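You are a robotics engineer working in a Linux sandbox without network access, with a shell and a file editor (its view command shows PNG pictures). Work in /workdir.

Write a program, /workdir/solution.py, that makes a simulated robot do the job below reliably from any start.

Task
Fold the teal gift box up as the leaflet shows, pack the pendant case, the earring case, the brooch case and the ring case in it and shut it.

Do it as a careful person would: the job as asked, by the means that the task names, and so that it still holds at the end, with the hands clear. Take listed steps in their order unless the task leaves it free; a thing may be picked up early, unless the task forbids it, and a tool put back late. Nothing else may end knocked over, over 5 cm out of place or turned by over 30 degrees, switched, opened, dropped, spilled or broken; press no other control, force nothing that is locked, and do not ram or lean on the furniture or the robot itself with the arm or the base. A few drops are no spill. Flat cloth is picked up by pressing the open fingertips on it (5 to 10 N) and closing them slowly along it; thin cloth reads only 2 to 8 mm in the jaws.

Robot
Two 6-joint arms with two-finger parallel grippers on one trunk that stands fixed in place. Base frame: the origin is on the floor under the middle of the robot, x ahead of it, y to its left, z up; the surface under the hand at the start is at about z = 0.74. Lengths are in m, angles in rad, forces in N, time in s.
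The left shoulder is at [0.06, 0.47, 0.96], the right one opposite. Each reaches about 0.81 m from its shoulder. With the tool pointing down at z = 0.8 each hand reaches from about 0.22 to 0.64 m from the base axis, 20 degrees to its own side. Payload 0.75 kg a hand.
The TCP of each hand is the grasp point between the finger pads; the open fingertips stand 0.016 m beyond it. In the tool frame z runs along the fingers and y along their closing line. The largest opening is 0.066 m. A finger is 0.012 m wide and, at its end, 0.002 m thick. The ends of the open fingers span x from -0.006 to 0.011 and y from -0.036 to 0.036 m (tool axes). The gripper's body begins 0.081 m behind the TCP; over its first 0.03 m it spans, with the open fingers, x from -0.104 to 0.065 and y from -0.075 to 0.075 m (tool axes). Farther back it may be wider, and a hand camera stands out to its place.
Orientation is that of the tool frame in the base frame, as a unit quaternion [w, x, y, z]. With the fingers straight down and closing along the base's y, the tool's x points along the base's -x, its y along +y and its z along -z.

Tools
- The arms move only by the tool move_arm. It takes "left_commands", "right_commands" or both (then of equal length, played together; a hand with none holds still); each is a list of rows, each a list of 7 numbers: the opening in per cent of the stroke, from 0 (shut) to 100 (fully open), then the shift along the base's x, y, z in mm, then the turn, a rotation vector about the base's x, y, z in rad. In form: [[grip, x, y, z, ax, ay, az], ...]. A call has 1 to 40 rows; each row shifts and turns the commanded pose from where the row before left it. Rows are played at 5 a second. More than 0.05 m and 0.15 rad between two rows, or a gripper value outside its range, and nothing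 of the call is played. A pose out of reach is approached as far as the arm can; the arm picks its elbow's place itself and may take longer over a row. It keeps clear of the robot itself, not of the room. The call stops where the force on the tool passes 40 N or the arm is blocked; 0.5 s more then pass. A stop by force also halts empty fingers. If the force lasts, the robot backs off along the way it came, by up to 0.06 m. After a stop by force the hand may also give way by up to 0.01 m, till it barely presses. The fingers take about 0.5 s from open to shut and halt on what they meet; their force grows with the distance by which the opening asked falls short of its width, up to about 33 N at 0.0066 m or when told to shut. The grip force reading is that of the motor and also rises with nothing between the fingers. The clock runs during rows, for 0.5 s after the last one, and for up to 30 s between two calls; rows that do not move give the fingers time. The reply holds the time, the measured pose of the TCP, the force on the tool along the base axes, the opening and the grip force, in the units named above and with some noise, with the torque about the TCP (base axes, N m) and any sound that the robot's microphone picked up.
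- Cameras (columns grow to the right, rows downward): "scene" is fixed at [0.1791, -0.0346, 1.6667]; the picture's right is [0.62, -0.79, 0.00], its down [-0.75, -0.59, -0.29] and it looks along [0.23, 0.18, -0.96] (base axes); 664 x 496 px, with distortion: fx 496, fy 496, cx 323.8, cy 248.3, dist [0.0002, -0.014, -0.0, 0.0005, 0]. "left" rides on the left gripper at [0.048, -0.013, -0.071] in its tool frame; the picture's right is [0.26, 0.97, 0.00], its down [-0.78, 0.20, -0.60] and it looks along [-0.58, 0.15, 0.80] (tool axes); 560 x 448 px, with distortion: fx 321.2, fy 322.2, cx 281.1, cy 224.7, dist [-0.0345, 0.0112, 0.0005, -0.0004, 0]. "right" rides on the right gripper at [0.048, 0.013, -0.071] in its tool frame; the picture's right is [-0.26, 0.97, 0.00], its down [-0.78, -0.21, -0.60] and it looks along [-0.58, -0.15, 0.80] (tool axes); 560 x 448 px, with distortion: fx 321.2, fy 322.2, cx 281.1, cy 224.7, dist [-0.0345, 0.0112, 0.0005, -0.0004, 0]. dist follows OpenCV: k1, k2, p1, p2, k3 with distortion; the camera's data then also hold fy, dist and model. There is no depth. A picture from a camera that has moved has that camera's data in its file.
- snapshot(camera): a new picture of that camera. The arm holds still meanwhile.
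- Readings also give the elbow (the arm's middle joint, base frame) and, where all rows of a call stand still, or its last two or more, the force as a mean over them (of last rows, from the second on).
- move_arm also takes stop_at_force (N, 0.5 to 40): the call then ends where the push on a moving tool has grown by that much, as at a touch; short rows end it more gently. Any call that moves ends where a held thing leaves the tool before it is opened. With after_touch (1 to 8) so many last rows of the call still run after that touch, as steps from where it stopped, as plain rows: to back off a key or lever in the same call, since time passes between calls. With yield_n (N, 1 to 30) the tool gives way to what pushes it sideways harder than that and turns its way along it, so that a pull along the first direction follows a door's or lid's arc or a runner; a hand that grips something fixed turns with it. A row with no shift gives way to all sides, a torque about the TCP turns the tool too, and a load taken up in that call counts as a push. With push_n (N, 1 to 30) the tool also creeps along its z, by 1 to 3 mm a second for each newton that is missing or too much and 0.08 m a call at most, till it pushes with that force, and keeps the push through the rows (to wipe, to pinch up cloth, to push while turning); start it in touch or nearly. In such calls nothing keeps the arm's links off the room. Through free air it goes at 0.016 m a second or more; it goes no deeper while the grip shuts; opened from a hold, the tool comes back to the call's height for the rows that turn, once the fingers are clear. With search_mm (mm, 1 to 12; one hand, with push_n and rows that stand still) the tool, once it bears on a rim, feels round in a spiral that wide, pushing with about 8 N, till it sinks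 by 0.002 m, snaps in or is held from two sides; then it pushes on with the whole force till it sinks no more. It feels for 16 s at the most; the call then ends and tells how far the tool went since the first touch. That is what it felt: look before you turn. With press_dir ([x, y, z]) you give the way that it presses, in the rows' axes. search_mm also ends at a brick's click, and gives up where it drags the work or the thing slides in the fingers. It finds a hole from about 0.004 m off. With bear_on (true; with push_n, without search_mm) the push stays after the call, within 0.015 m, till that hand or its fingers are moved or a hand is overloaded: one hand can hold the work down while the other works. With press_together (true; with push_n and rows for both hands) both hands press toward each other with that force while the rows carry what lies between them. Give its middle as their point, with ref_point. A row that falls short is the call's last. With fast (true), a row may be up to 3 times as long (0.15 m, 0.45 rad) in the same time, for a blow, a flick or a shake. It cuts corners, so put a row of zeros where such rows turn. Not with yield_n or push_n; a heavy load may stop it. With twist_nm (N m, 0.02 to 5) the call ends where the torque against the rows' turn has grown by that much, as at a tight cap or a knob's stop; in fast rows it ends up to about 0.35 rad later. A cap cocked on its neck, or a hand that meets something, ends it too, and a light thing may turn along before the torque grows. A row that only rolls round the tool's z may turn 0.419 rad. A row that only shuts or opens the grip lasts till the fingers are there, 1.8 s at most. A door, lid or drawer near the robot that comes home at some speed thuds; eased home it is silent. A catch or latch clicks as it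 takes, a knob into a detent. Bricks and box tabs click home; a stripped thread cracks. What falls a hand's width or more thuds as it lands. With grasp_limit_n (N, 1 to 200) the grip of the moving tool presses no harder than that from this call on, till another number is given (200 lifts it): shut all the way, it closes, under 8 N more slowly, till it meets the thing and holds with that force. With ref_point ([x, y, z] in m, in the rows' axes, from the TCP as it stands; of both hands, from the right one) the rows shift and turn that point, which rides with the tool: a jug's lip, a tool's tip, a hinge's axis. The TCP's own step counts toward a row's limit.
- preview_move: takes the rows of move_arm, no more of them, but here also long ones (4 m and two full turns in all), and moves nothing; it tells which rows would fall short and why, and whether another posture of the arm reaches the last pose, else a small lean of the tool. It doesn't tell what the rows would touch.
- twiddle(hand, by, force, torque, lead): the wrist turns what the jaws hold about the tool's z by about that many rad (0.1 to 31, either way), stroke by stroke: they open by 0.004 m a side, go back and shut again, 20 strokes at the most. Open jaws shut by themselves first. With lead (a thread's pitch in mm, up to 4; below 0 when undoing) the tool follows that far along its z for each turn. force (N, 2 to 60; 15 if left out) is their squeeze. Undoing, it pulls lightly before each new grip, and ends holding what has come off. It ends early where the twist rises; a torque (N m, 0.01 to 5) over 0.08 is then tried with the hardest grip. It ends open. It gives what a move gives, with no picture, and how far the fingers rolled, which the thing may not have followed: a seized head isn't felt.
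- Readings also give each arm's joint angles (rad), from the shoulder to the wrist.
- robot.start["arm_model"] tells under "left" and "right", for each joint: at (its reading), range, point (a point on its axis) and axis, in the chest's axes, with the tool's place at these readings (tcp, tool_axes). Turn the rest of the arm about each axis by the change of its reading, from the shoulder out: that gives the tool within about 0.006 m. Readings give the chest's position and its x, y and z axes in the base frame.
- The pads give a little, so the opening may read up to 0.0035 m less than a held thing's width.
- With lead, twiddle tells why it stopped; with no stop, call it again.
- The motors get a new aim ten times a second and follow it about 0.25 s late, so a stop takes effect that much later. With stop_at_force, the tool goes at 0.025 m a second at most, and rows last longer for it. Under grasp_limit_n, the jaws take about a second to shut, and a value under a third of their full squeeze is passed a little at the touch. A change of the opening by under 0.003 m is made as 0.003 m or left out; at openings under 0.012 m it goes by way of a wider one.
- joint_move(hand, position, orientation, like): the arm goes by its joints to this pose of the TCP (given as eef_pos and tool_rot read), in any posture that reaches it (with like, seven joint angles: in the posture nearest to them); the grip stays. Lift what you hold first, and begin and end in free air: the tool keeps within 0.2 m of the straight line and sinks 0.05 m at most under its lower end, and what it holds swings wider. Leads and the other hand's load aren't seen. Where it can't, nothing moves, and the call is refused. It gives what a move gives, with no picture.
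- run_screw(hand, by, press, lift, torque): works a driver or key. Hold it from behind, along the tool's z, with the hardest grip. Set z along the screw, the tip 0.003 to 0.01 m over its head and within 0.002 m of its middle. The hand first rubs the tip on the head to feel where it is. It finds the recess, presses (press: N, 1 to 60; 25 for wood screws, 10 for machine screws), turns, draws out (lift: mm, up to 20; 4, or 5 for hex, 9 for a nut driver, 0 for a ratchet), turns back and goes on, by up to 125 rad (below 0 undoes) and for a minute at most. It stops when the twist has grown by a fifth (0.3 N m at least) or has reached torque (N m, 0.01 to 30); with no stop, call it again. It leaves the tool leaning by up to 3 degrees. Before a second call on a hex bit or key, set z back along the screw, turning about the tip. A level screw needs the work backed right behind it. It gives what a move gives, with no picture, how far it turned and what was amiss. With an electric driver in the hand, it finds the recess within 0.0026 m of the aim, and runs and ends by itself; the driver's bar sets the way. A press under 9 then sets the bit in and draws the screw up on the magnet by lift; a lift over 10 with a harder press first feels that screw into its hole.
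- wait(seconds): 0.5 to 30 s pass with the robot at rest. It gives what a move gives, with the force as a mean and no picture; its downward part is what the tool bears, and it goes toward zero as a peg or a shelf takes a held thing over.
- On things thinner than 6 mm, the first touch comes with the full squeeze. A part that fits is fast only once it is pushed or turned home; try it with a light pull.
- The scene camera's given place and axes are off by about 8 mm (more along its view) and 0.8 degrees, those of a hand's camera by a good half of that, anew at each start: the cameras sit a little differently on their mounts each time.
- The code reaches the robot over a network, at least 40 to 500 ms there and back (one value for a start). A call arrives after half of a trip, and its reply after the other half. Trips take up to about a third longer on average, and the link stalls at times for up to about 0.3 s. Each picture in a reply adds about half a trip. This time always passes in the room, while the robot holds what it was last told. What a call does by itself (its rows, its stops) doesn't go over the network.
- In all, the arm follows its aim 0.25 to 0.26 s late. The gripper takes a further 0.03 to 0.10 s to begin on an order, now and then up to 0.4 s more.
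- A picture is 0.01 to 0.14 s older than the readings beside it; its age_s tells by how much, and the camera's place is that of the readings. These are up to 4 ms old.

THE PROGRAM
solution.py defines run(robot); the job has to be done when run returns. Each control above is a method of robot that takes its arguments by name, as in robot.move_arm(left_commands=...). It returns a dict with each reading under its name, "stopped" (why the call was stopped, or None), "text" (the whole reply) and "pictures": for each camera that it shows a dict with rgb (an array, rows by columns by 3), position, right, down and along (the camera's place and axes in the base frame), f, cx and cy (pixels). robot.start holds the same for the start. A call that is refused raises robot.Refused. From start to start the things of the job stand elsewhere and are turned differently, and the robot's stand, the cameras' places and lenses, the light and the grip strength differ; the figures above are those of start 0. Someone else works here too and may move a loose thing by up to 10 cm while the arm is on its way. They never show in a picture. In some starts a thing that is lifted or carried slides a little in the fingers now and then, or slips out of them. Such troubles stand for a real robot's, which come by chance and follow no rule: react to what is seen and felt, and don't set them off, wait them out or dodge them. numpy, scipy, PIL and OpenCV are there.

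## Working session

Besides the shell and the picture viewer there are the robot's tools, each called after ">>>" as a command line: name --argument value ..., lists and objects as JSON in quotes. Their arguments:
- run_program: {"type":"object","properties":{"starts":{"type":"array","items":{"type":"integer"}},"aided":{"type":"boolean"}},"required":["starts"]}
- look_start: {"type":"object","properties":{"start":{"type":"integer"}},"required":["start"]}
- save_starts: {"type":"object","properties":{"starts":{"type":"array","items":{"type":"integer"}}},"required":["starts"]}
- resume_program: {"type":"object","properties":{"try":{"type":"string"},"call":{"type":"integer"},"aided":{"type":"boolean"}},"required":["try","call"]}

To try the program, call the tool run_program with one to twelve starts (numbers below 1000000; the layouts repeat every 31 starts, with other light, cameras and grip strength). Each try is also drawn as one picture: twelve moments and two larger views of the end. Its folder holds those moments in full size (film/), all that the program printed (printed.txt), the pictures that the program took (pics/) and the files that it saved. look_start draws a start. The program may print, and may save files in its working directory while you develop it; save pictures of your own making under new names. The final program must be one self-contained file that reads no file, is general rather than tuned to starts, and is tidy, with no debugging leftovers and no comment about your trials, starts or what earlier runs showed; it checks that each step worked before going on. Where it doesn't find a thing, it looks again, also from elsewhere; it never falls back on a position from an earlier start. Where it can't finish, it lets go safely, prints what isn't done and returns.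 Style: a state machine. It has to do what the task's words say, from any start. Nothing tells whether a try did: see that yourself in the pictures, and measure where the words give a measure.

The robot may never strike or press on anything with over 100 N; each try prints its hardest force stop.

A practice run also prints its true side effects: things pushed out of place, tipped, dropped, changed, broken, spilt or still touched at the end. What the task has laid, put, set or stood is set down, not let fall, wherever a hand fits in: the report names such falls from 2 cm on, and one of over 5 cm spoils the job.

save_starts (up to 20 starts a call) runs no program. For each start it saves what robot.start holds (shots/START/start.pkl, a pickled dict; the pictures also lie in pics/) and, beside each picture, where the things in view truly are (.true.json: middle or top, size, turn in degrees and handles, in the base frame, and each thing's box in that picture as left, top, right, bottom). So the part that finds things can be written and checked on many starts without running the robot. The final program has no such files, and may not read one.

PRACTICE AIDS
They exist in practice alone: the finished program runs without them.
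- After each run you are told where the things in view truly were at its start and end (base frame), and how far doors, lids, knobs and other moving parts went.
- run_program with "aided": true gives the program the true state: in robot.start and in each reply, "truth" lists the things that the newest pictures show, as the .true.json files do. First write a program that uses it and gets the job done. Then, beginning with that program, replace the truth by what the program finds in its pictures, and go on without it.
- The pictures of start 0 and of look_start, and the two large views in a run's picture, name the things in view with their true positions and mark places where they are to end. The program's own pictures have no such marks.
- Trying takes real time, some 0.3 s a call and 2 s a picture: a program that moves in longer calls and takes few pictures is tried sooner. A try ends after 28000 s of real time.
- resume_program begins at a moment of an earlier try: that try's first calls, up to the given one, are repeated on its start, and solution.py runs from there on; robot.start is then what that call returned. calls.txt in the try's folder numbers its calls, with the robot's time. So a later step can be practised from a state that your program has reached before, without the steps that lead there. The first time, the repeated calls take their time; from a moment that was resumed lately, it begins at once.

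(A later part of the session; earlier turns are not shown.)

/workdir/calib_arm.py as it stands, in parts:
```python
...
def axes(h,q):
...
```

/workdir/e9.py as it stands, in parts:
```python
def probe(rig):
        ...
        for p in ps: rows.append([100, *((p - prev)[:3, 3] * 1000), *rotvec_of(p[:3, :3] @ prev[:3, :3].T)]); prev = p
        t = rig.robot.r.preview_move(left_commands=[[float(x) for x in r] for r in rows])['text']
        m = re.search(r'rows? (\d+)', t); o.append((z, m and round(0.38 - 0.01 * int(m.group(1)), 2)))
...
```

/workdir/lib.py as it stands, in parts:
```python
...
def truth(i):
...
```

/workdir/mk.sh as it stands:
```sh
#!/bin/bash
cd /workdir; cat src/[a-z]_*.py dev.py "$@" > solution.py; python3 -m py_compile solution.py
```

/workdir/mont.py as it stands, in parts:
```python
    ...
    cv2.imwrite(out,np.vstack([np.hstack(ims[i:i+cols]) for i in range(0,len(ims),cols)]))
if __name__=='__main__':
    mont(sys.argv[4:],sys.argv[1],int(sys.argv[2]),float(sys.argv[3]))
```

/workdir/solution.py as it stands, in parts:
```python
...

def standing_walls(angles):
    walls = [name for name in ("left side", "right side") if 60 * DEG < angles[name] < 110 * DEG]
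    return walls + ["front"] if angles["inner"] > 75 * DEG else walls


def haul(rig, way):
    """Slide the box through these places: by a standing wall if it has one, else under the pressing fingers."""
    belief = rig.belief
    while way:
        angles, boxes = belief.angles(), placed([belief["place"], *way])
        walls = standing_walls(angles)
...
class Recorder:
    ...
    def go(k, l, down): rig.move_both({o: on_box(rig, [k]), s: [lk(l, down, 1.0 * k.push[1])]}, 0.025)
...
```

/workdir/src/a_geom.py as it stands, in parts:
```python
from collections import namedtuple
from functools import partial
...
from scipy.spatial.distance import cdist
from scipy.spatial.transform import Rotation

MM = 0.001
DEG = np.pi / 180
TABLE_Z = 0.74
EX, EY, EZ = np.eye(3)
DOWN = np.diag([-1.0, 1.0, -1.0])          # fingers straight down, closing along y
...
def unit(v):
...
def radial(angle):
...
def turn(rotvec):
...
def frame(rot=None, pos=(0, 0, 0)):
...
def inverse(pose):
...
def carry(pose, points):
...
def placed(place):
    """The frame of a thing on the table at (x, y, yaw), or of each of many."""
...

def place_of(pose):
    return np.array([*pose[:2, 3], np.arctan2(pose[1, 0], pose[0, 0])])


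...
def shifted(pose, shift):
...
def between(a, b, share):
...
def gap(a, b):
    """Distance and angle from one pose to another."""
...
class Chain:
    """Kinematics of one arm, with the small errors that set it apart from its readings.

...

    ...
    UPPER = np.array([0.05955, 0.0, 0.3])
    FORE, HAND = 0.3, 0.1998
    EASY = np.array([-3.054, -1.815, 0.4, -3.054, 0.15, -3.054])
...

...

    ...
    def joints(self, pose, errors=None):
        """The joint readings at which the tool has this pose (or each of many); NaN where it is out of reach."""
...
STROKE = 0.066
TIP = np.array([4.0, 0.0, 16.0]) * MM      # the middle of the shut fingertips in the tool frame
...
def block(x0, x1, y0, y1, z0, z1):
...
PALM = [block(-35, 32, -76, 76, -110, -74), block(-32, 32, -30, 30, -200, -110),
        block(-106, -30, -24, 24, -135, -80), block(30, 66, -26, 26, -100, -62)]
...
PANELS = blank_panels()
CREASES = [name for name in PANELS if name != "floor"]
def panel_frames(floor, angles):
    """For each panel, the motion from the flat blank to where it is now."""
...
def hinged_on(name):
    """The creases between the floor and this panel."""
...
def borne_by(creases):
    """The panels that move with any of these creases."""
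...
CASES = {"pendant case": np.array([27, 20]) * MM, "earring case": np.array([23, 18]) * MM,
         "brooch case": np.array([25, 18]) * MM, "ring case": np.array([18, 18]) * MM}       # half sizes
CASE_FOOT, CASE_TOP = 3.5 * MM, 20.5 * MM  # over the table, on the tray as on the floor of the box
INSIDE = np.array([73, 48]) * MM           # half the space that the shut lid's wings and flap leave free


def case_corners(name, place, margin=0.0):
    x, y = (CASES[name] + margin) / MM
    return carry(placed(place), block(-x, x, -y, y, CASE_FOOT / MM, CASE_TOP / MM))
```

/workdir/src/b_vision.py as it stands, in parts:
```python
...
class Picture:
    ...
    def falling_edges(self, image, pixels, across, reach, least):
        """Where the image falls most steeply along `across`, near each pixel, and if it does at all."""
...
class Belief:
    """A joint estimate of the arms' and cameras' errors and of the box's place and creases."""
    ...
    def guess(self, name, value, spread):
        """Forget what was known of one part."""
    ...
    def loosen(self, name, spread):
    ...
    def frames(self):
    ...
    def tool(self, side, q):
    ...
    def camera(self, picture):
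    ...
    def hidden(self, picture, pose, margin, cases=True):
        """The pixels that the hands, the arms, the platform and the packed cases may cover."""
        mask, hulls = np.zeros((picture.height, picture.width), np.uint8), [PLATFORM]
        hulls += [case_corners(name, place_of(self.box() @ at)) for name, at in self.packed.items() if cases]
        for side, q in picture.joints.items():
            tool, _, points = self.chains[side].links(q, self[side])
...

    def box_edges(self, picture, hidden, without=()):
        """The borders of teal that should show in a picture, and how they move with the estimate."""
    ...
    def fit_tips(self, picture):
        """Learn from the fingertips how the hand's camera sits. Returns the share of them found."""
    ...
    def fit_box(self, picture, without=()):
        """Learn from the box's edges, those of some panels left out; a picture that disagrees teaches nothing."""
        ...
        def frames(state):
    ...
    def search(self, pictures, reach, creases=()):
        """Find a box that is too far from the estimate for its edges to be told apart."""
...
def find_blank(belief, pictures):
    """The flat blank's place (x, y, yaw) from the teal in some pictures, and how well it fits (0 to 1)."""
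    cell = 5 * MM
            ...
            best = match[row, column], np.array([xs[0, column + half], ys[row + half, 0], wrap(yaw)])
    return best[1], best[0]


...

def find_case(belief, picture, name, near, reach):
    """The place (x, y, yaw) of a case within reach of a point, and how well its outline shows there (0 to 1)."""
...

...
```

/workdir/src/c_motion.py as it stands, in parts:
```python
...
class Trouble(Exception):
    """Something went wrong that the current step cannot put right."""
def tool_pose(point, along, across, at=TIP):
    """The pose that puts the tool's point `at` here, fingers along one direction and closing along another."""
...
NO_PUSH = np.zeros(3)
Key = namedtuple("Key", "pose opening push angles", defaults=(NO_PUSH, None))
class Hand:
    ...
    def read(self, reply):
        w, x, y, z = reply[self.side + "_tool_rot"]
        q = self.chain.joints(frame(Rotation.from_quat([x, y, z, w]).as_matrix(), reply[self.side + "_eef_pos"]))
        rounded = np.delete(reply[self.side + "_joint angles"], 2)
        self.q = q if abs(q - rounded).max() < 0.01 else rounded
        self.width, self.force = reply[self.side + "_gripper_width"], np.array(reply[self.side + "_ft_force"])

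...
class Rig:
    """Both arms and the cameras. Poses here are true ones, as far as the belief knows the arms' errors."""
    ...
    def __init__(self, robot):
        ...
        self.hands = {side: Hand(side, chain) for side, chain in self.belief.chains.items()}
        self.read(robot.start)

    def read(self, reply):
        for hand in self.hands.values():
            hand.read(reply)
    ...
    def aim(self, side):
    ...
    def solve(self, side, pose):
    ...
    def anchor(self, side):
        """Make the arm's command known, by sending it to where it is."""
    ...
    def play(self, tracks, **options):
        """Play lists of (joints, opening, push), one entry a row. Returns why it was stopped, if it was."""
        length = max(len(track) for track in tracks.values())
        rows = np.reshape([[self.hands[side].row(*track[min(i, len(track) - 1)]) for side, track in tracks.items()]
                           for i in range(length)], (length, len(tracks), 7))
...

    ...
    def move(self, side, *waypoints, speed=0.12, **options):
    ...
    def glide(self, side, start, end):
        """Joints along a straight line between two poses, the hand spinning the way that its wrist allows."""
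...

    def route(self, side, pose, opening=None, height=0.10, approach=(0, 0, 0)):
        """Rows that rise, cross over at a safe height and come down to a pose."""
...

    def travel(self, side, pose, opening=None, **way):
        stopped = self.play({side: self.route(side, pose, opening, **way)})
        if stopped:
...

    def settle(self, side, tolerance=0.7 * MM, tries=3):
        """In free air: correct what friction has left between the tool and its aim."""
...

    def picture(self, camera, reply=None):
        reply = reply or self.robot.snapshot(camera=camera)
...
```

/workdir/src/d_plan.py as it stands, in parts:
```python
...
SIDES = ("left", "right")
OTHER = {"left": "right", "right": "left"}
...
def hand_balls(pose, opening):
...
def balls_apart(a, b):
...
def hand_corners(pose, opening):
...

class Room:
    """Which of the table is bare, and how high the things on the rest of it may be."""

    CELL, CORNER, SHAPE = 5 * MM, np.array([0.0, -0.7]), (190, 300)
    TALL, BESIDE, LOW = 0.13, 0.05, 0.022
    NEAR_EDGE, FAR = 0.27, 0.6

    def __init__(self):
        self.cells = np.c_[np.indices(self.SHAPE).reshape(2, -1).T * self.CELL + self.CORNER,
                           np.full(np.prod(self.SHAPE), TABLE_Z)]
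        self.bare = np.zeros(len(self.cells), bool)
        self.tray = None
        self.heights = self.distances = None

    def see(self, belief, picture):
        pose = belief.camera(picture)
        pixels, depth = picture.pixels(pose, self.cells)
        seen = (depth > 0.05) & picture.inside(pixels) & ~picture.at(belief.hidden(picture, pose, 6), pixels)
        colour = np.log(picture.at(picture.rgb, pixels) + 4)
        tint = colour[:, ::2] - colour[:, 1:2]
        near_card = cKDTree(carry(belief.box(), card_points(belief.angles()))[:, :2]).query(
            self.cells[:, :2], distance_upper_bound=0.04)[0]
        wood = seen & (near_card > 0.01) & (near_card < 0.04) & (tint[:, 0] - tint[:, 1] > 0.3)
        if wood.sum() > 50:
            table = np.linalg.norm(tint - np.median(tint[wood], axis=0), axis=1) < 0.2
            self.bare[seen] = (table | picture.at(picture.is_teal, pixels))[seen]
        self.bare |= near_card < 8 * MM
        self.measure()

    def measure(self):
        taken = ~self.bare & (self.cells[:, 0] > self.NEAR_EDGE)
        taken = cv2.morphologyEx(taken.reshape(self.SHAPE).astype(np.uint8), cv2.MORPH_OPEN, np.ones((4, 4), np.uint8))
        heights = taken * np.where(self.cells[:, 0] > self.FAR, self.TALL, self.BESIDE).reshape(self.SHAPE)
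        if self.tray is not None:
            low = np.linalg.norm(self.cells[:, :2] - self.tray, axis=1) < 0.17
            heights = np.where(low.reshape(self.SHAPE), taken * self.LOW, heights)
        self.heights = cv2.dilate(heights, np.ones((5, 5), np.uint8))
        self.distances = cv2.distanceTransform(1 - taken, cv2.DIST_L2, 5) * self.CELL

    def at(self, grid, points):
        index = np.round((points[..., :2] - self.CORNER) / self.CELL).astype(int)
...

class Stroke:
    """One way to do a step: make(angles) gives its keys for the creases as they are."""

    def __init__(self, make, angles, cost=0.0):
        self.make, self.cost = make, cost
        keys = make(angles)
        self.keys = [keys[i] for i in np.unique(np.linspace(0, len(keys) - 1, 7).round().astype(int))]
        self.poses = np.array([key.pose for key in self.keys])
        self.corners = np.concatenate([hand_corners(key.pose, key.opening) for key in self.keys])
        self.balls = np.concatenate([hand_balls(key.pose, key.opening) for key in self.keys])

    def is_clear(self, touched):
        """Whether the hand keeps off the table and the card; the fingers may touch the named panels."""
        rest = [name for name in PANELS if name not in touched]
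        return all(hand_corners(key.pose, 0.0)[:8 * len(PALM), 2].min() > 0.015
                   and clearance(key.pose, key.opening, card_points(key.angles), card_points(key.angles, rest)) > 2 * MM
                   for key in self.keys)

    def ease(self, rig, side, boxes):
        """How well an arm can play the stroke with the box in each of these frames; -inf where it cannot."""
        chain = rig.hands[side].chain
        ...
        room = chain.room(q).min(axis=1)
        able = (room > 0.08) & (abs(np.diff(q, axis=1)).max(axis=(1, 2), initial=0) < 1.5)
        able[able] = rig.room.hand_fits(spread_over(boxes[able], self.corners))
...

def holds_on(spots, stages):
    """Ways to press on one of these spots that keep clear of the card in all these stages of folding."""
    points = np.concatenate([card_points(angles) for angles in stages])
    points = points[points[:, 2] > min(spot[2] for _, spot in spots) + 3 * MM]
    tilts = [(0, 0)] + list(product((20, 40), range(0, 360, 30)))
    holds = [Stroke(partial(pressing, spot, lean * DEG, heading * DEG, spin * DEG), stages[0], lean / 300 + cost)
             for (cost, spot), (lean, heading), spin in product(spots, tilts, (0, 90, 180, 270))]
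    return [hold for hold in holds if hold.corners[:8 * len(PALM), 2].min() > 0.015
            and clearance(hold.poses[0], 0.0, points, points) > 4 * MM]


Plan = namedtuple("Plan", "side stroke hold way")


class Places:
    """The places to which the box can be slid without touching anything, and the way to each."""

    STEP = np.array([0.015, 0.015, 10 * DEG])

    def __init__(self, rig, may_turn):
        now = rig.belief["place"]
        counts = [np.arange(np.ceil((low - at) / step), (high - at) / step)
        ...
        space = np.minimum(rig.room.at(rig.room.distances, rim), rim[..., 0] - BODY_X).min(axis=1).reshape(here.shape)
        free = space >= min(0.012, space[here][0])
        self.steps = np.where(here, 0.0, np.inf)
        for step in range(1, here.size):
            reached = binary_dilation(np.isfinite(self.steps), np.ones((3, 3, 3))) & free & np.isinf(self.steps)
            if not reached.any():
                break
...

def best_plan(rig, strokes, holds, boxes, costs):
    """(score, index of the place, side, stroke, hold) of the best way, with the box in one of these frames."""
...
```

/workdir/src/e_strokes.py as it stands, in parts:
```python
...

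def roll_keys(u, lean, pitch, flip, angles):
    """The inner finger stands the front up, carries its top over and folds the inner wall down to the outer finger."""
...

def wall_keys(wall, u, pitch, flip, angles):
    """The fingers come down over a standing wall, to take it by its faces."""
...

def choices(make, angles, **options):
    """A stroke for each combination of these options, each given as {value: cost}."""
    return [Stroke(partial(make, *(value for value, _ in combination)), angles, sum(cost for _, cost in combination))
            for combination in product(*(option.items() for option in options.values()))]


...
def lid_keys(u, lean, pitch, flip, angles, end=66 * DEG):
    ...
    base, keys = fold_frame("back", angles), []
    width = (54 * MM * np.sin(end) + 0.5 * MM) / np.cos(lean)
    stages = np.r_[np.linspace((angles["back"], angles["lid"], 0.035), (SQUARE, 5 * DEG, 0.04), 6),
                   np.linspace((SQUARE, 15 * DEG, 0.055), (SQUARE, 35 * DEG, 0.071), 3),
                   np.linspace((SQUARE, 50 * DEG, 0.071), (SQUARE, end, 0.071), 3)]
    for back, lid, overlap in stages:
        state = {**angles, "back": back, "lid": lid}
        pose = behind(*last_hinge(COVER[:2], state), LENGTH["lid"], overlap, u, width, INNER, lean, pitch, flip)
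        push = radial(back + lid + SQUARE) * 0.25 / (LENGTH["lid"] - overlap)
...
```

```bash
cd /workdir; for r in 025 029; do echo $r; grep -E " (to|back|pinch|hold) " runs/${r}_start14/log.txt | sed 's/| box [0-9 ]*y[-0-9]* t/| t/; s/ w [0-9.]* g [0-9.]*//' | cut -c1-150 | head -22; done; cat e5.py | cut -c1-200 | tail -8
```

```text
025
 45 hold r tip [ 47.  -43.7   3.5] miss [ 0.6  0.1 -0.6] F [ 4.6 -9.9 16.3] | t0 Ls 20 Rs 7
 48 to 52 l tip [-92.8   2.7  26.3] miss [ 0.3  2.7 -1.4] F [-3.7  0.3 -6.5] | t0 Ls 51 Rs 7
 49 to 96 l tip [-72.4   3.5  35. ] miss [-0.9  3.5 -1. ] F [-9.1 -0.6  0.6] | t0 Ls 90 Rs 7
 50 to 117 l tip [-61.1   3.3  33. ] miss [-0.   3.3 -0.6] F [-9.6 -0.4  1.1] | t0 Ls 115 Rs 7
 51 to 139 l tip [-53.    3.5  27.7] miss [-0.8  3.5  0.2] F [-11.5   0.1   7.3] | t0 Ls 136 Rs 7 LB -2
 54 to 172 l tip [-49.2   3.6  24.4] miss [-0.1 -0.1  0.4] F [-3.8  0.1  7. ] | t0 Ls 146 Rs 7 LB -28
 56 back l tip [-80.5  -0.6  34.7] miss [ 1.4 -0.6  0.4] F [ 4.6  0.8 -2.9] | t0 Ls 82 Rs 7 LF -12 LB -12
 62 hold l tip [-50.1  38.8   3.3] miss [-0.1 -1.2  0.3] F [-1.5 -0.4 18. ] | t0 Ls 82 Rs 7 LF -12 LB -12
 65 to 37 r tip [109.1 -27.9  22.5] miss [10.   2.1 -2.6] F [ 6.8 -1.2 -4.5] | t0 Ls 82 Rs 23 LF -12 LB -12
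 66 to 99 r tip [ 72.1 -29.3  40.8] miss [0.4 0.7 1.5] F [ 6.7 -6.4  4.1] | t0 Ls 82 Rs 96 LF -12? LB -12
 67 to 120 r tip [ 62.1 -29.2  37.7] miss [0.2 0.8 1.2] F [ 5.  -5.8  5.3] | t0 Ls 82 Rs 117 LF -12? LB -12
 68 to 141 r tip [ 54.6 -29.3  32.9] miss [1.  0.7 2.5] F [ 5.2 -5.3  5.7] | t0 Ls 82 Rs 134 LF -12? LB -12
 69 to 172 r tip [ 51.5 -28.5  29.4] miss [ 4.8  1.5 11.9] F [ 10.5 -18.1  20.4] | t0 Ls 82 Rs 143 LF -12? RF -16 LB -12 RB -16
 71 back r tip [ 80.6 -30.5  37.7] miss [-1.1 -0.5 -0.6] F [-1.3  8.  -3.4] | t0 Ls 82 Rs 79 LF -12? RF -10 LB -12 RB -10
029
 91 pinch l tip [-95.2 -93.8  22.7] miss [ 0.9  0.8 -0.5] F [-7.  -4.7  4.8] | t0 Ls 82 Rs 77 LF -9 RF -10 LB -12? RB -10
 92 to 46 l tip [-69.5 -85.6  26.8] miss [-2.3 -0.1 -0.9] F [-4.  -1.8 -0.5] | t0 Ls 81 Rs 77 LF 45 RF -10 LB -12? RB -10
 93 to 117 l tip [-63.5 -50.6  27.4] miss [-1.8 -2.  -1.1] F [-4.  -4.7  0.3] | t0 Ls 82 Rs 77 LF 116 RF -10 LB -12? RB -10
 94 to 160 l tip [-77.8 -36.6  25.7] miss [ 1.2 -3.5 -0.2] F [ 2.3  0.5 -2.1] | t0 Ls 80 Rs 77 LF 154 RF -10 LB -12 RB -10
 96 back l tip [-60.2 -64.7  28.1] miss [-2.  -0.7 -0.9] F [ 2.7  3.  -3.3] | t0 Ls 81 Rs 77 LF 82 RF -10 LB -12? RB -10
114 pinch r tip [ 96.2 -93.8  23.1] miss [-0.7  0.9  0.5] F [ 3.2 -3.8  3.9] | t0 Ls 80 Rs 76 LF 82? RF -10 LB -12 RB -10?
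115 to 47 r tip [ 71.3 -85.1  29.2] miss [ 2.4 -0.1 -0. ] F [ 5.6 -5.9  2.2] | t0 Ls 80 Rs 77 LF 82? RF 47 LB -12 RB -10?
116 to 118 r tip [ 66.  -52.5  29.6] miss [ 2.  -4.2 -0.8] F [  7.7 -10.8   3.8] | t0 Ls 80 Rs 79 LF 82? RF 118 LB -12 RB -10?
117 to 160 r tip [ 78.9 -39.   27.2] miss [-2.1 -5.9  0.8] F [-2.7 -0.8  3.4] | t0 Ls 80 Rs 77 LF 82? RF 152 LB -12 RB -10
119 back r tip [ 62.1 -63.5  29.7] miss [ 1.6  0.  -1.5] F [-3.9  3.2 -2.6] | t0 Ls 80 Rs 77 LF 82? RF 80 LB -12 RB -10?
128 pinch l tip [-95.1  95.2  23.6] miss [1.9 0.7 0.6] F [-3.4 -2.  -0.2] | t0 Ls 81 Rs 77 LF 82 RF 80 LB -11 RB -10?
129 to 45 l tip [-68.7  84.8  28.5] miss [-0.8 -1.   0.5] F [-2.8 -2.8  1.3] | t0 Ls 80 Rs 77 LF 82 RF 80 LB 44 RB -10?
130 to 117 l tip [-61.6  48.3  29.2] miss [ 0.5 -0.4  0.2] F [ 3.9  2.7 -0.5] | t0 Ls 80 Rs 77 LF 82 RF 80 LB 116 RB -10?
131 to 160 l tip [-77.5  32.8  26.9] miss [ 1.9 -0.3  0.9] F [ 5.4  3.3 -1.9] | t0 Ls 78 Rs 77 LF 82 RF 80 LB 156 RB -10?
133 back l tip [-58.5  63.9  29.5] miss [ 0.2 -0.4 -0. ] F [-0.7 -1.2  0.6] | t0 Ls 80 Rs 77 LF 82 RF 80 LB 81 RB -10?
151 pinch r tip [97.4 95.3 21.8] miss [ 0.1  0.6 -0.8] F [ 7.5 -3.5  2.4] | t0 Ls 80 Rs 77 LF 82 RF 80 LB 81? RB -10
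152 to 46 r tip [69.  85.7 28.6] miss [-0.1  0.4 -0.6] F [-5.9  4.6 -3.2] | t0 Ls 80? Rs 77 LF 82 RF 80 LB 81? RB 46
153 to 117 r tip [63.6 47.3 29.8] miss [-0.3 -1.2 -0.5] F [ 6.1 -4.9  1.1] | t0 Ls 80 Rs 76 LF 82 RF 80 LB 81? RB 117
154 to 160 r tip [79.8 32.5 27.8] miss [-1.1 -0.6  1.4] F [ 5.1 -5.9  0.9] | t0 Ls 80 Rs 71 LF 82 RF 80 LB 81? RB 152 fr 0
156 back r tip [59.3 63.  31. ] miss [-1.2 -0.8 -0.2] F [-6.8  3.6 -2.3] | t0 Ls 80 Rs 77 LF 82 RF 80 LB 81? RB 81
    both(rig, P, back, 0.08); st(rig, s, 'back')
    rig.move(s, shifted(rig.aim(s), 0.05 * EZ)); B.guess(c, set_after(end), 8 * DEG); B.loosen('place', [2 * MM, 2 * MM, 0.01]); look(rig, s, [c])
    unhold(rig, P.holder)
def test(rig):
    restore(rig, '/workdir/runs/016_start14/ck_cal.pkl')
    for c, s in (('left side', 1), ('right side', -1)):
        lift_sweep(rig, c, [np.array([s * x, y, 3]) * MM for x in (55, 30, 10) for y in (0, -40, 40)])
        checkpoint(rig, c[0])
```

```bash
cd /workdir; python3 - <<'E'
p='src/c_motion.py'; s=open(p).read()
a=s.index('    def route('); b=s.index('    def travel(')
s=s[:a]+'''    def within_reach(self, side, pose):
        """The pose, drawn toward the shoulder if the arm would be stretched for it."""
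        chain = self.hands[side].chain
        out = pose[:3, 3] - chain.HAND * pose[:3, 2] - chain.shoulder
        share = np.sqrt(max(chain.REACH ** 2 - out[2] ** 2, 0.01)) / np.hypot(*out[:2])
        return shifted(pose, min(share - 1, 0) * out * (1, 1, 0))

    def back_off(self, side, distance, opening=None):
        """Take any push off the fingers and draw them back along their own line."""
        pose, opening = self.aim(side), self.hands[side].opening if opening is None else opening
        self.move(side, Key(pose, opening), self.within_reach(side, shifted(pose, -distance * pose[:3, 2])))

    def crossing(self, side, start, end, margin):
        """Two poses over these, so high that the hand passes over all that lies between them."""
        way = np.linspace(start[:3, 3], end[:3, 3], 20)
        card = carry(self.belief.box(), card_points(self.belief.angles()))
        top = max(card[cdist(card[:, :2], way[:, :2]).min(axis=1) < 0.1, 2].max(initial=0),
                  TABLE_Z + max(0.042, self.room.at(self.room.heights, way).max()))
        droop = max(pose[2, 3] - hand_corners(pose, STROKE)[:, 2].min() for pose in (start, end))
        return [self.within_reach(side, shifted(pose, max(0, top + droop + margin - pose[2, 3]) * EZ))
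                for pose in (start, end)]

    def route(self, side, pose, opening=None, margin=0.025):
        """Rows that rise, cross over, keeping away from the other hand, and come down to a pose."""
        hand, other = self.hands[side], self.hands[OTHER[side]]
        opening = hand.opening if opening is None else opening
        start, end = self.crossing(side, self.aim(side), pose, margin)
        middle, balls = between(start, end, 0.5), hand_balls(self.aim(other.side), other.opening)
        away = unit((hand_balls(middle, 0)[:, :3] - balls[:, :3]).mean(axis=0) * (1, 1, 0)) + 0.4 * EZ
        easy = hand.chain.pose(np.array([hand.goal[0], 0.2, 1.5, 0, np.pi - 1.7, 0]))
        ways = [[]] + [[self.within_reach(side, shifted(p, out * away)) for p in (start, end)] for out in (0.05, 0.1)]
        found = []
        for stops in ways + [[easy]]:
            legs = [self.glide(side, a, b) for a, b in zip([start] + stops, stops + [end])]
            if None not in legs:
                path = sum(legs, [])
                found.append((min(balls_apart(hand_balls(self.belief.tool(side, q), opening), balls) for q in path), path))
                if found[-1][0] > 0.005:
                    break
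        if not found:
            raise Trouble(f"the {side} hand finds no way to {pose[:3, 3].round(3)}")
        return (self.track(side, [start]) + [(q, opening) for q in max(found, key=lambda way: way[0])[1]]
                + self.track(side, [pose], start=Key(end, opening)))

'''+s[b:]
s=s.replace('''    def travel(self, side, pose, opening=None, **way):
        stopped = self.play({side: self.route(side, pose, opening, **way)})''','''    def travel(self, side, pose, opening=None, **way):
        stopped = self.play({side: self.route(side, pose, opening, **way)})''')
s=s.replace('''        self.read(robot.start)

    def read(self, reply):
''','''        self.sounds = ""
        self.read(robot.start)

    def read(self, reply):
        self.sounds += str(reply.get("heard") or "")
''')
s=s.replace('''    def picture(self, camera, reply=None):''','''    def wait(self, seconds):
        self.read(self.robot.wait(seconds=seconds))

    def picture(self, camera, reply=None):''')
s=s.replace('''        length = max(len(track) for track in tracks.values())
''','''        tracks = {side: track for side, track in tracks.items() if track}
        length = max(map(len, tracks.values()), default=0)
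        if not length:
            return None
''')
open(p,'w').write(s)

p='src/a_geom.py'; s=open(p).read()
s=s.replace("FORE, HAND = 0.3, 0.1998","FORE, HAND, REACH = 0.3, 0.1998, 0.597")
s=s.replace('''def case_corners(name, place, margin=0.0):
    x, y = (CASES[name] + margin) / MM
    return carry(placed(place), block(-x, x, -y, y, CASE_FOOT / MM, CASE_TOP / MM))
''','''def case_points(name, pose):
    """Points all over the top and the foot of a case that has this frame."""
    shares = np.linspace(-1, 1, 9)
    return carry(pose, [(*(CASES[name] * (x, y)), z) for x, y, z in product(shares, shares, (CASE_FOOT, CASE_TOP))])


def lies_inside(name, pose):
    """Whether a case with this frame in the box frame is within the box's free space."""
    return (abs(case_points(name, pose)[:, :2] - INSIDE_MIDDLE) < INSIDE).all()
''').replace('''INSIDE = np.array([73, 48]) * MM           # half the space that the shut lid's wings and flap leave free''','''INSIDE = np.array([75, 50]) * MM           # half the space that the shut lid's wings and flap leave free
INSIDE_MIDDLE = np.array([0, 1.6]) * MM''')
open(p,'w').write(s)
p='src/b_vision.py'; s=open(p).read()
s=s.replace('''        hulls += [case_corners(name, place_of(self.box() @ at)) for name, at in self.packed.items() if cases]
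''','''        hulls += [points[ConvexHull(points).vertices]
                  for name, at in self.packed.items() if cases for points in [case_points(name, self.box() @ at)]]
''')
open(p,'w').write(s)

p='src/d_plan.py'; s=open(p).read()
a=s.index('class Room:'); b=s.index('    def at(self, grid')
s=s[:a]+'''class Room:
    """Which of the table is bare, and how high the things on the rest of it may be."""

    CELL, CORNER, SHAPE = 5 * MM, np.array([0.0, -0.7]), (190, 300)
    TALL, BESIDE, LOW = 0.13, 0.05, 0.022
    NEAR_EDGE, FAR = 0.27, 0.6

    def __init__(self):
        self.cells = np.c_[np.indices(self.SHAPE).reshape(2, -1).T * self.CELL + self.CORNER,
                           np.full(np.prod(self.SHAPE), TABLE_Z)]
        self.bare = np.zeros(len(self.cells), bool)
        self.cases = {}                        # where each case was last seen outside the box
        self.measure()

    def see(self, belief, picture):
        """Any picture can show that the table is bare; only the one from above, that something stands on it."""
        pose = belief.camera(picture)
        pixels, depth = picture.pixels(pose, self.cells)
        seen = (depth > 0.05) & picture.inside(pixels) & ~picture.at(belief.hidden(picture, pose, 6), pixels)
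        seen &= ~picture.at(picture.is_teal, pixels)
        colour = np.log(picture.at(picture.rgb, pixels) + 4)
        tint = colour[:, ::2] - colour[:, 1:2]
        card = carry(belief.box(), card_points(belief.angles()))
        near_card = cKDTree(card).query(self.cells, distance_upper_bound=0.05)[0]
        wood = seen & (near_card > 0.015) & (near_card < 0.05) & (tint[:, 0] - tint[:, 1] > 0.3)
        if wood.sum() > 50:
            table = np.linalg.norm(tint - np.median(tint[wood], axis=0), axis=1) < 0.2
            self.bare |= seen & table
            if picture.camera == "scene":
                self.bare &= ~seen | table | (colour.max(axis=1) < np.median(colour[wood, 0]) - 0.6)
        self.bare |= near_card < 9 * MM
        self.measure()

    def measure(self):
        taken = ~self.bare & (self.cells[:, 0] > self.NEAR_EDGE)
        taken = cv2.morphologyEx(taken.reshape(self.SHAPE).astype(np.uint8), cv2.MORPH_OPEN, np.ones((4, 4), np.uint8))
        heights = np.where(self.cells[:, 0] > self.FAR, self.TALL, self.BESIDE)
        for place in self.cases.values():
            heights[np.linalg.norm(self.cells[:, :2] - place[:2], axis=1) < 0.11] = self.LOW
        self.heights = cv2.dilate(taken * heights.reshape(self.SHAPE), np.ones((5, 5), np.uint8))
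        outside, inside = (cv2.distanceTransform(mask, cv2.DIST_L2, 5) for mask in (1 - taken, taken))
        self.distances = (outside - inside) * self.CELL

'''+s[b:]
a=s.index('class Stroke:'); b=s.index('    def ease(')
s=s[:a]+'''class Stroke:
    """One way to do a step: make(angles) gives its keys for the creases as they are."""

    def __init__(self, make, angles, cost=0.0, sides=SIDES):
        self.make, self.cost, self.sides = make, cost, sides
        keys = make(angles)
        self.keys = [keys[i] for i in np.unique(np.linspace(0, len(keys) - 1, 7).round().astype(int))]
        self.poses = np.array([key.pose for key in self.keys])
        self.wrists = self.poses[:, :3, 3] - Chain.HAND * self.poses[:, :3, 2]
        self.corners = np.concatenate([hand_corners(key.pose, key.opening) for key in self.keys])
        self.balls = np.concatenate([hand_balls(key.pose, key.opening) for key in self.keys])

    def is_clear(self, touched):
        """Whether the hand keeps off the table and the card; the fingers may touch the named panels."""
        rest = [name for name in PANELS if name not in touched]
        return all(hand_corners(key.pose, 0.0)[:8 * len(PALM), 2].min() > 0.015
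                   and clearance(key.pose, key.opening, card_points(key.angles), card_points(key.angles, rest)) > 2 * MM
                   for key in self.keys)

'''+s[b:]
s=s.replace('''        able = (room > 0.08) & (abs(''','''        able = (side in self.sides) & (room > 0.08) & (abs(''')
a=s.index('def holds_on('); b=s.index('class Places:')
s=s[:a]+'''def holds_on(spots, stages):
    """Ways to press on one of these spots (in mm) that keep clear of the card in all these stages of folding."""
    spots = np.array(list(spots)) * MM
    points = np.concatenate([card_points(angles) for angles in stages])
    points = points[points[:, 2] > spots[0, 2] + 3 * MM]
    tilts = [(0, 0)] + list(product((20, 40), range(0, 360, 30)))
    holds = [Stroke(partial(pressing, spot, lean * DEG, heading * DEG, spin * DEG), stages[0], lean / 300)
             for spot, (lean, heading), spin in product(spots, tilts, (0, 90, 180, 270))]
    return [hold for hold in holds if hold.corners[:8 * len(PALM), 2].min() > 0.015
            and clearance(hold.poses[0], 0.0, points, points) > 4 * MM]


# A task is one step of the job: the strokes that could do it, lists of holds of which the other hand needs one each,
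# and the procedure that plays them.
Task = namedtuple("Task", "name creases strokes holds perform")
Plan = namedtuple("Plan", "score task side stroke holds index", defaults=(None,) * 5)


'''+s[b:]
s=s.replace('''        free = space >= min(0.012, space[here][0])
''','').replace('''            reached = binary_dilation(np.isfinite(self.steps), np.ones((3, 3, 3))) & free & np.isinf(self.steps)
''','''            free = space >= min(0.012, space[here][0] + 3 * MM * (step - 2))
            reached = binary_dilation(np.isfinite(self.steps), np.ones((3, 3, 3))) & free & np.isinf(self.steps)
''').replace('''    def __init__(self, rig, may_turn):
        now = rig.belief["place"]''','''    def __init__(self, rig):
        now, may_turn = rig.belief["place"], standing_walls(rig.belief.angles())''').replace('''class Places:''','''def standing_walls(angles):
    walls = [name for name in ("left side", "right side") if 60 * DEG < angles[name] < 110 * DEG]
    return walls + ["front"] if is_latched(angles) else walls


def is_latched(angles):
    return angles["front"] > 78 * DEG and angles["top"] + angles["inner"] > 140 * DEG


class Places:''')
a=s.index('def best_plan(')
s=s[:a]+'''def arms_cross(left, right):
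    """Whether with the wrists at these points one hand would stand in the way of the other's forearm."""
    crossed = left[..., 1] < right[..., 1] - 0.06
    for side, own, other in (("left", left, right), ("right", right, left)):
        way, apart = unit((Chain(side).shoulder - own)[..., :2]), (other - own)[..., :2]
        along = (apart * way).sum(axis=-1)
        crossed |= (along > 0) & ((apart ** 2).sum(axis=-1) - along ** 2 < 0.085 ** 2)
    return crossed


def best_plan(rig, task, boxes, costs=0.0):
    """The best arm, stroke and holds for a task, with the box in one of these frames."""
    best = Plan(-np.inf)
    if not (task.strokes and all(task.holds)):
        return best
    balls, wrists = ([np.array([getattr(hold, part) for hold in holds]) for holds in task.holds]
                     for part in ("balls", "wrists"))
    fits = [[balls_apart(stroke.balls, group) > 0.012 for group in balls] for stroke in task.strokes]
    for side in SIDES:
        ease = np.array([stroke.ease(rig, side, boxes) for stroke in task.strokes]) - costs
        places = np.argsort(-ease.max(axis=0))[:1500]
        places = places[np.isfinite(ease.max(axis=0)[places])]
        holding = [np.array([hold.ease(rig, OTHER[side], boxes[places]) for hold in holds]) for holds in task.holds]
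        for stroke, own, fit in zip(task.strokes, ease[:, places], fits):
            tables = [np.where(row[:, None], table, -np.inf) for row, table in zip(fit, holding)]
            hope = 0.6 * own + 0.4 * np.min([table.max(axis=0) for table in tables] or [own], axis=0)
            for j in np.argsort(-hope)[:200]:
                if hope[j] <= best.score:
                    break
                box, columns = boxes[places[j]], []
                for table, theirs in zip(tables, wrists):
                    pair = {side: carry(box, stroke.wrists), OTHER[side]: carry(box, theirs[:, -1:])}
                    columns.append(np.where(arms_cross(**pair).any(axis=1), -np.inf, table[:, j]))
                score = 0.6 * own[j] + 0.4 * min([column.max() for column in columns] or [own[j]])
                if score > best.score:
                    best = Plan(score, task, side, stroke,
                                [holds[column.argmax()] for holds, column in zip(task.holds, columns)], places[j])
    return best


def plan_any(rig, makers, content):
    """A plan for one of some tasks, and the way along which to slide the box first if no plan reaches this score."""
    tasks, best = [], Plan(-np.inf)
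    for make in makers:
        tasks.append(make())
        best = max(best, best_plan(rig, tasks[-1], rig.belief.box()[None]), key=lambda plan: plan.score)
        if best.score > content:
            return best, []
    places = Places(rig)
    moved = max((best_plan(rig, task, places.boxes, places.costs) for task in tasks), key=lambda plan: plan.score)
    if moved.score > best.score + 0.06:
        return moved, places.way(moved.index)
    if best.task is None:
        raise Trouble(f"no hand finds a way to {tasks[0].name}")
    return best, []
'''
open(p,'w').write(s)

p='src/e_strokes.py'; s=open(p).read()
a=s.index('def roll_keys('); b=s.index('def wall_keys(')
s=s[:a]+'''def crimp_keys(u, pitch, flip, angles):
    """The fingers take the inner wall by its faces and bend it on its own crease, sparing that of the wall top."""
    base = fold_frame("front", angles)

    def key(stage, over=0.0):
        state = {**angles, **dict(zip(ROLL, stage))}
        hinge, angle = last_hinge(ROLL, state)
        point = hinge + (0.011 + over) * radial(angle) + u * EZ
        return Key(base @ fork(point, 0.0, OUTER, SQUARE - angle, pitch, flip), 0.026, angles=state)

    start = [angles[name] for name in ROLL]
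    return [key(start, 0.045)] + [key(stage) for stage in np.linspace(start, np.array([30, 8, 88]) * DEG, 9)]


def roll_keys(u, lean, pitch, flip, angles):
    """The inner finger stands the front up, carries its top over and folds the inner wall down to the outer finger."""
    base, keys = fold_frame("front", angles), []
    start, end = np.array([angles[name] for name in ROLL]), np.array([87, 55, 122]) * DEG
    for share in np.r_[np.linspace(0, 0.15, 4), np.linspace(0.2, 1, 13)]:
        stage = start + np.array([min(1, share / 0.2), share, share]) * (end - start)
        state = {**angles, **dict(zip(ROLL, stage))}
        hinge, angle = last_hinge(ROLL, state)
        reach, force, tilt, spare = (np.interp(share, (0, 0.2, 0.35, 1), values) for values in (
            np.array([27, 32, 32, 26]) * MM, (1, 6, 8, 8), (lean, lean, lean, 0), np.array([8, 8, 0, 0]) * MM))
        wall = edge_at(0.025, end[0], 0)[0]
        width = (wall - (hinge + edge_at(reach, angle, 0))[0]) / np.cos(tilt) + spare if share >= 0.2 else 0.048
        push = force * radial(angle + SQUARE) * (angle < np.pi, 1, 1)
        pose = behind(hinge, angle, LENGTH["inner"], LENGTH["inner"] - reach, u, width, INNER, tilt, pitch, flip)
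        keys.append(Key(base @ pose, width, base[:3, :3] @ push, state))
    return coming_to(keys, 12 * MM * base[:3, 0])


'''+s[b:]
s=s.replace('''def choices(make, angles, **options):
    """A stroke for each combination of these options, each given as {value: cost}."""
    return [Stroke(partial(make, *(value for value, _ in combination)), angles, sum(cost for _, cost in combination))
            for combination in product(*(option.items() for option in options.values()))]
''','''def choices(make, angles, touched, **options):
    """Of the strokes for all combinations of these options, each given as {value: cost}, those that have room."""
    strokes = (Stroke(partial(make, *(value for value, _ in combination)), angles, sum(cost for _, cost in combination))
               for combination in product(*(option.items() for option in options.values())))
    return [stroke for stroke in strokes if stroke.is_clear(touched)]
''')
s=s.replace('''    width = (54 * MM * np.sin(end) + 0.5 * MM) / np.cos(lean)
    stages = np.r_[np.linspace((angles["back"], angles["lid"], 0.035), (SQUARE, 5 * DEG, 0.04), 6),
                   np.linspace((SQUARE, 15 * DEG, 0.055), (SQUARE, 35 * DEG, 0.071), 3),
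                   np.linspace((SQUARE, 50 * DEG, 0.071), (SQUARE, end, 0.071), 3)]
    for back, lid, overlap in stages:
        state = {**angles, "back": back, "lid": lid}
''','''    width = (60 * MM * np.sin(end) + 0.5 * MM) / np.cos(lean)
    stages = np.r_[np.linspace((angles["back"], angles["lid"], 0.035), (SQUARE, 5 * DEG, 0.04), 6),
                   np.linspace((SQUARE, 15 * DEG, 0.052), (SQUARE, 35 * DEG, 0.065), 3),
                   np.linspace((SQUARE, 50 * DEG, 0.065), (SQUARE, end, 0.065), 3)]
    for back, lid, overlap in stages:
        lid = max(lid, min(angles["lid"], 50 * DEG))
        state = {**angles, "back": back, "lid": lid}
''')
s+='''

def front_keys(u, lean, pitch, flip, angles):
    """All that the hand at the front does while the lid is shut: it holds the rim, then folds the flap."""
    stages = np.array([(90, 67, 50), (90, 71, 108)]) * DEG
    return [rim_key(u, lean, pitch, flip, angles)] + tuck_keys(stages, u, lean, pitch, flip, angles)


def grasp_key(name, axis, pitch, flip):
    """The open fingers round a case, in its frame, closing along one of its axes."""
    across = flip * np.eye(3)[axis]
    along = turn(pitch * across) @ -EZ
    tip = (CASE_FOOT + 8 * MM) * EZ + along * (3.5 * MM - 5 * MM * abs(np.sin(pitch))) / np.cos(pitch)
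    return Key(tool_pose(tip, along, across), 2 * CASES[name][axis] + 6 * MM)


def setting_keys(slot, grasp, angles):
    """The fingers bring a case down onto its place in the box."""
    return [Key(shifted(slot @ grasp.pose, height * EZ), grasp.opening, angles=angles) for height in (0.05, 0.025, 0.0)]
'''
open(p,'w').write(s)
E
cat > src/f_acts.py <<'E'


# ---------------------------------------------------------------- looking

SIGHT = {"left": unit([-0.72, 0.15, 0.68]), "right": unit([-0.72, -0.15, 0.68])}    # clear of the fingers, tool axes
LENS = np.array([0.048, 0.0, -0.071])
SURE = 60                                  # the lead in pixels from which a crease's angle counts as seen


def view_poses(rig, side, target, distances, leans=(0, 25, 45)):
    """(pose, joints) from which this hand's camera sees a point, with room all round the hand."""
    chain, found = rig.hands[side].chain, []
    card = carry(rig.belief.box(), card_points(rig.belief.angles()))
    home = np.arctan2(*(chain.shoulder - target)[1::-1])
    for distance, lean, veer, spin in product(distances, leans, (0, -60, 60), range(0, 360, 60)):
        if lean or not veer:
            rot = (turn((home + veer * DEG) * EZ) @ turn(lean * DEG * EY) @ turn(spin * DEG * EZ) @ turn(40 * DEG * EY)
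                   @ DOWN)
            pose = frame(rot, target - rot @ (LENS + distance * SIGHT[side]))
            q = chain.joints(pose)
            corners = hand_corners(pose, STROKE)
            if (chain.room(q) > 0.15 and corners[:, 2].min() > TABLE_Z + 0.06 and rig.room.hand_fits(corners - 0.02 * EX)
                    and clearance(pose, STROKE, card, card) > 0.015):
                found.append((pose, q))
    return found


def parking(side):
    sign = 1 if side == "left" else -1
    return frame(turn(-sign * 0.3 * EZ) @ DOWN, (0.32, sign * 0.42, TABLE_Z + 0.17))


def park(rig, *sides):
    rig.play({side: rig.route(side, parking(side)) for side in sides if gap(rig.aim(side), parking(side))[0] > 0.01})


def make_way(rig, side, *poses):
    """Park the other hand if it is near any of these poses or the way there."""
    other, path = OTHER[side], [rig.aim(side), *poses]
    spots = [between(a, b, share) for a, b in zip(path, path[1:]) for share in (0.33, 0.67, 1)]
    swept = np.concatenate([hand_balls(shifted(spot, z * EZ), STROKE) for spot in spots for z in (0, 0.08)])
    if balls_apart(swept, hand_balls(rig.aim(other), STROKE)) < 0.08:
        park(rig, other)


def views_of(rig, target, sides=SIDES, leans=(0, 25, 45)):
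    """Pictures of a point, each from another place: by the hands' cameras, and at last from above."""
    lenses = []
    for side in (*sides, *sides):
        views = [(pose, q) for pose, q in view_poses(rig, side, target, (0.2, 0.26), leans)
                 if all(np.linalg.norm(carry(pose, LENS) - lens) > 0.09 for lens in lenses)]
        if views:
            pose, _ = min(views, key=lambda view: np.linalg.norm((view[1] - rig.hands[side].q) * (2, 2, 2, 1, 1, 0.6)))
            lenses.append(carry(pose, LENS))
            make_way(rig, side, pose)
            rig.travel(side, pose, STROKE)
            yield rig.picture(side)
    park(rig, *SIDES)
    yield rig.picture("scene")


def take_in(belief, picture, creases=(), searches=((0.025, 15 * DEG), (0.125, 45 * DEG))):
    """Bring the box's estimate up to date. Returns which of some creases showed, or None if the box did not."""
    before = belief.mean.copy(), belief.cov.copy()
    for reach in (None, *searches):
        if reach:
            belief.search([picture], reach)
        shown = {}
        if creases:
            unfitted = belief.mean.copy(), belief.cov.copy()
            belief.fit_box(picture, borne_by(creases))
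            shown = {name: angle for name, (angle, lead) in belief.scan(picture, creases).items() if lead > SURE}
            belief.mean, belief.cov = unfitted
        for name, angle in shown.items():
            belief.guess(name, angle, 3 * DEG)
        if belief.fit_box(picture):
            return list(shown)
        belief.mean, belief.cov = before[0].copy(), before[1].copy()
    return None


def examine(rig, creases, side="left"):
    """Look at the box until it is found and the first of these creases shows."""
    belief = rig.belief
    panel = creases[0] if creases else "floor"
    target = carry(belief.box(), card_points(belief.angles(), [panel]).mean(axis=0))
    for picture in views_of(rig, target, (side, OTHER[side]), (25, 45)):
        shown = take_in(belief, picture, creases)
        if shown is not None and set(creases[:1]) <= set(shown):
            return
    raise Trouble(f"the {panel} of the box is not to be seen")


def confirm(rig, side):
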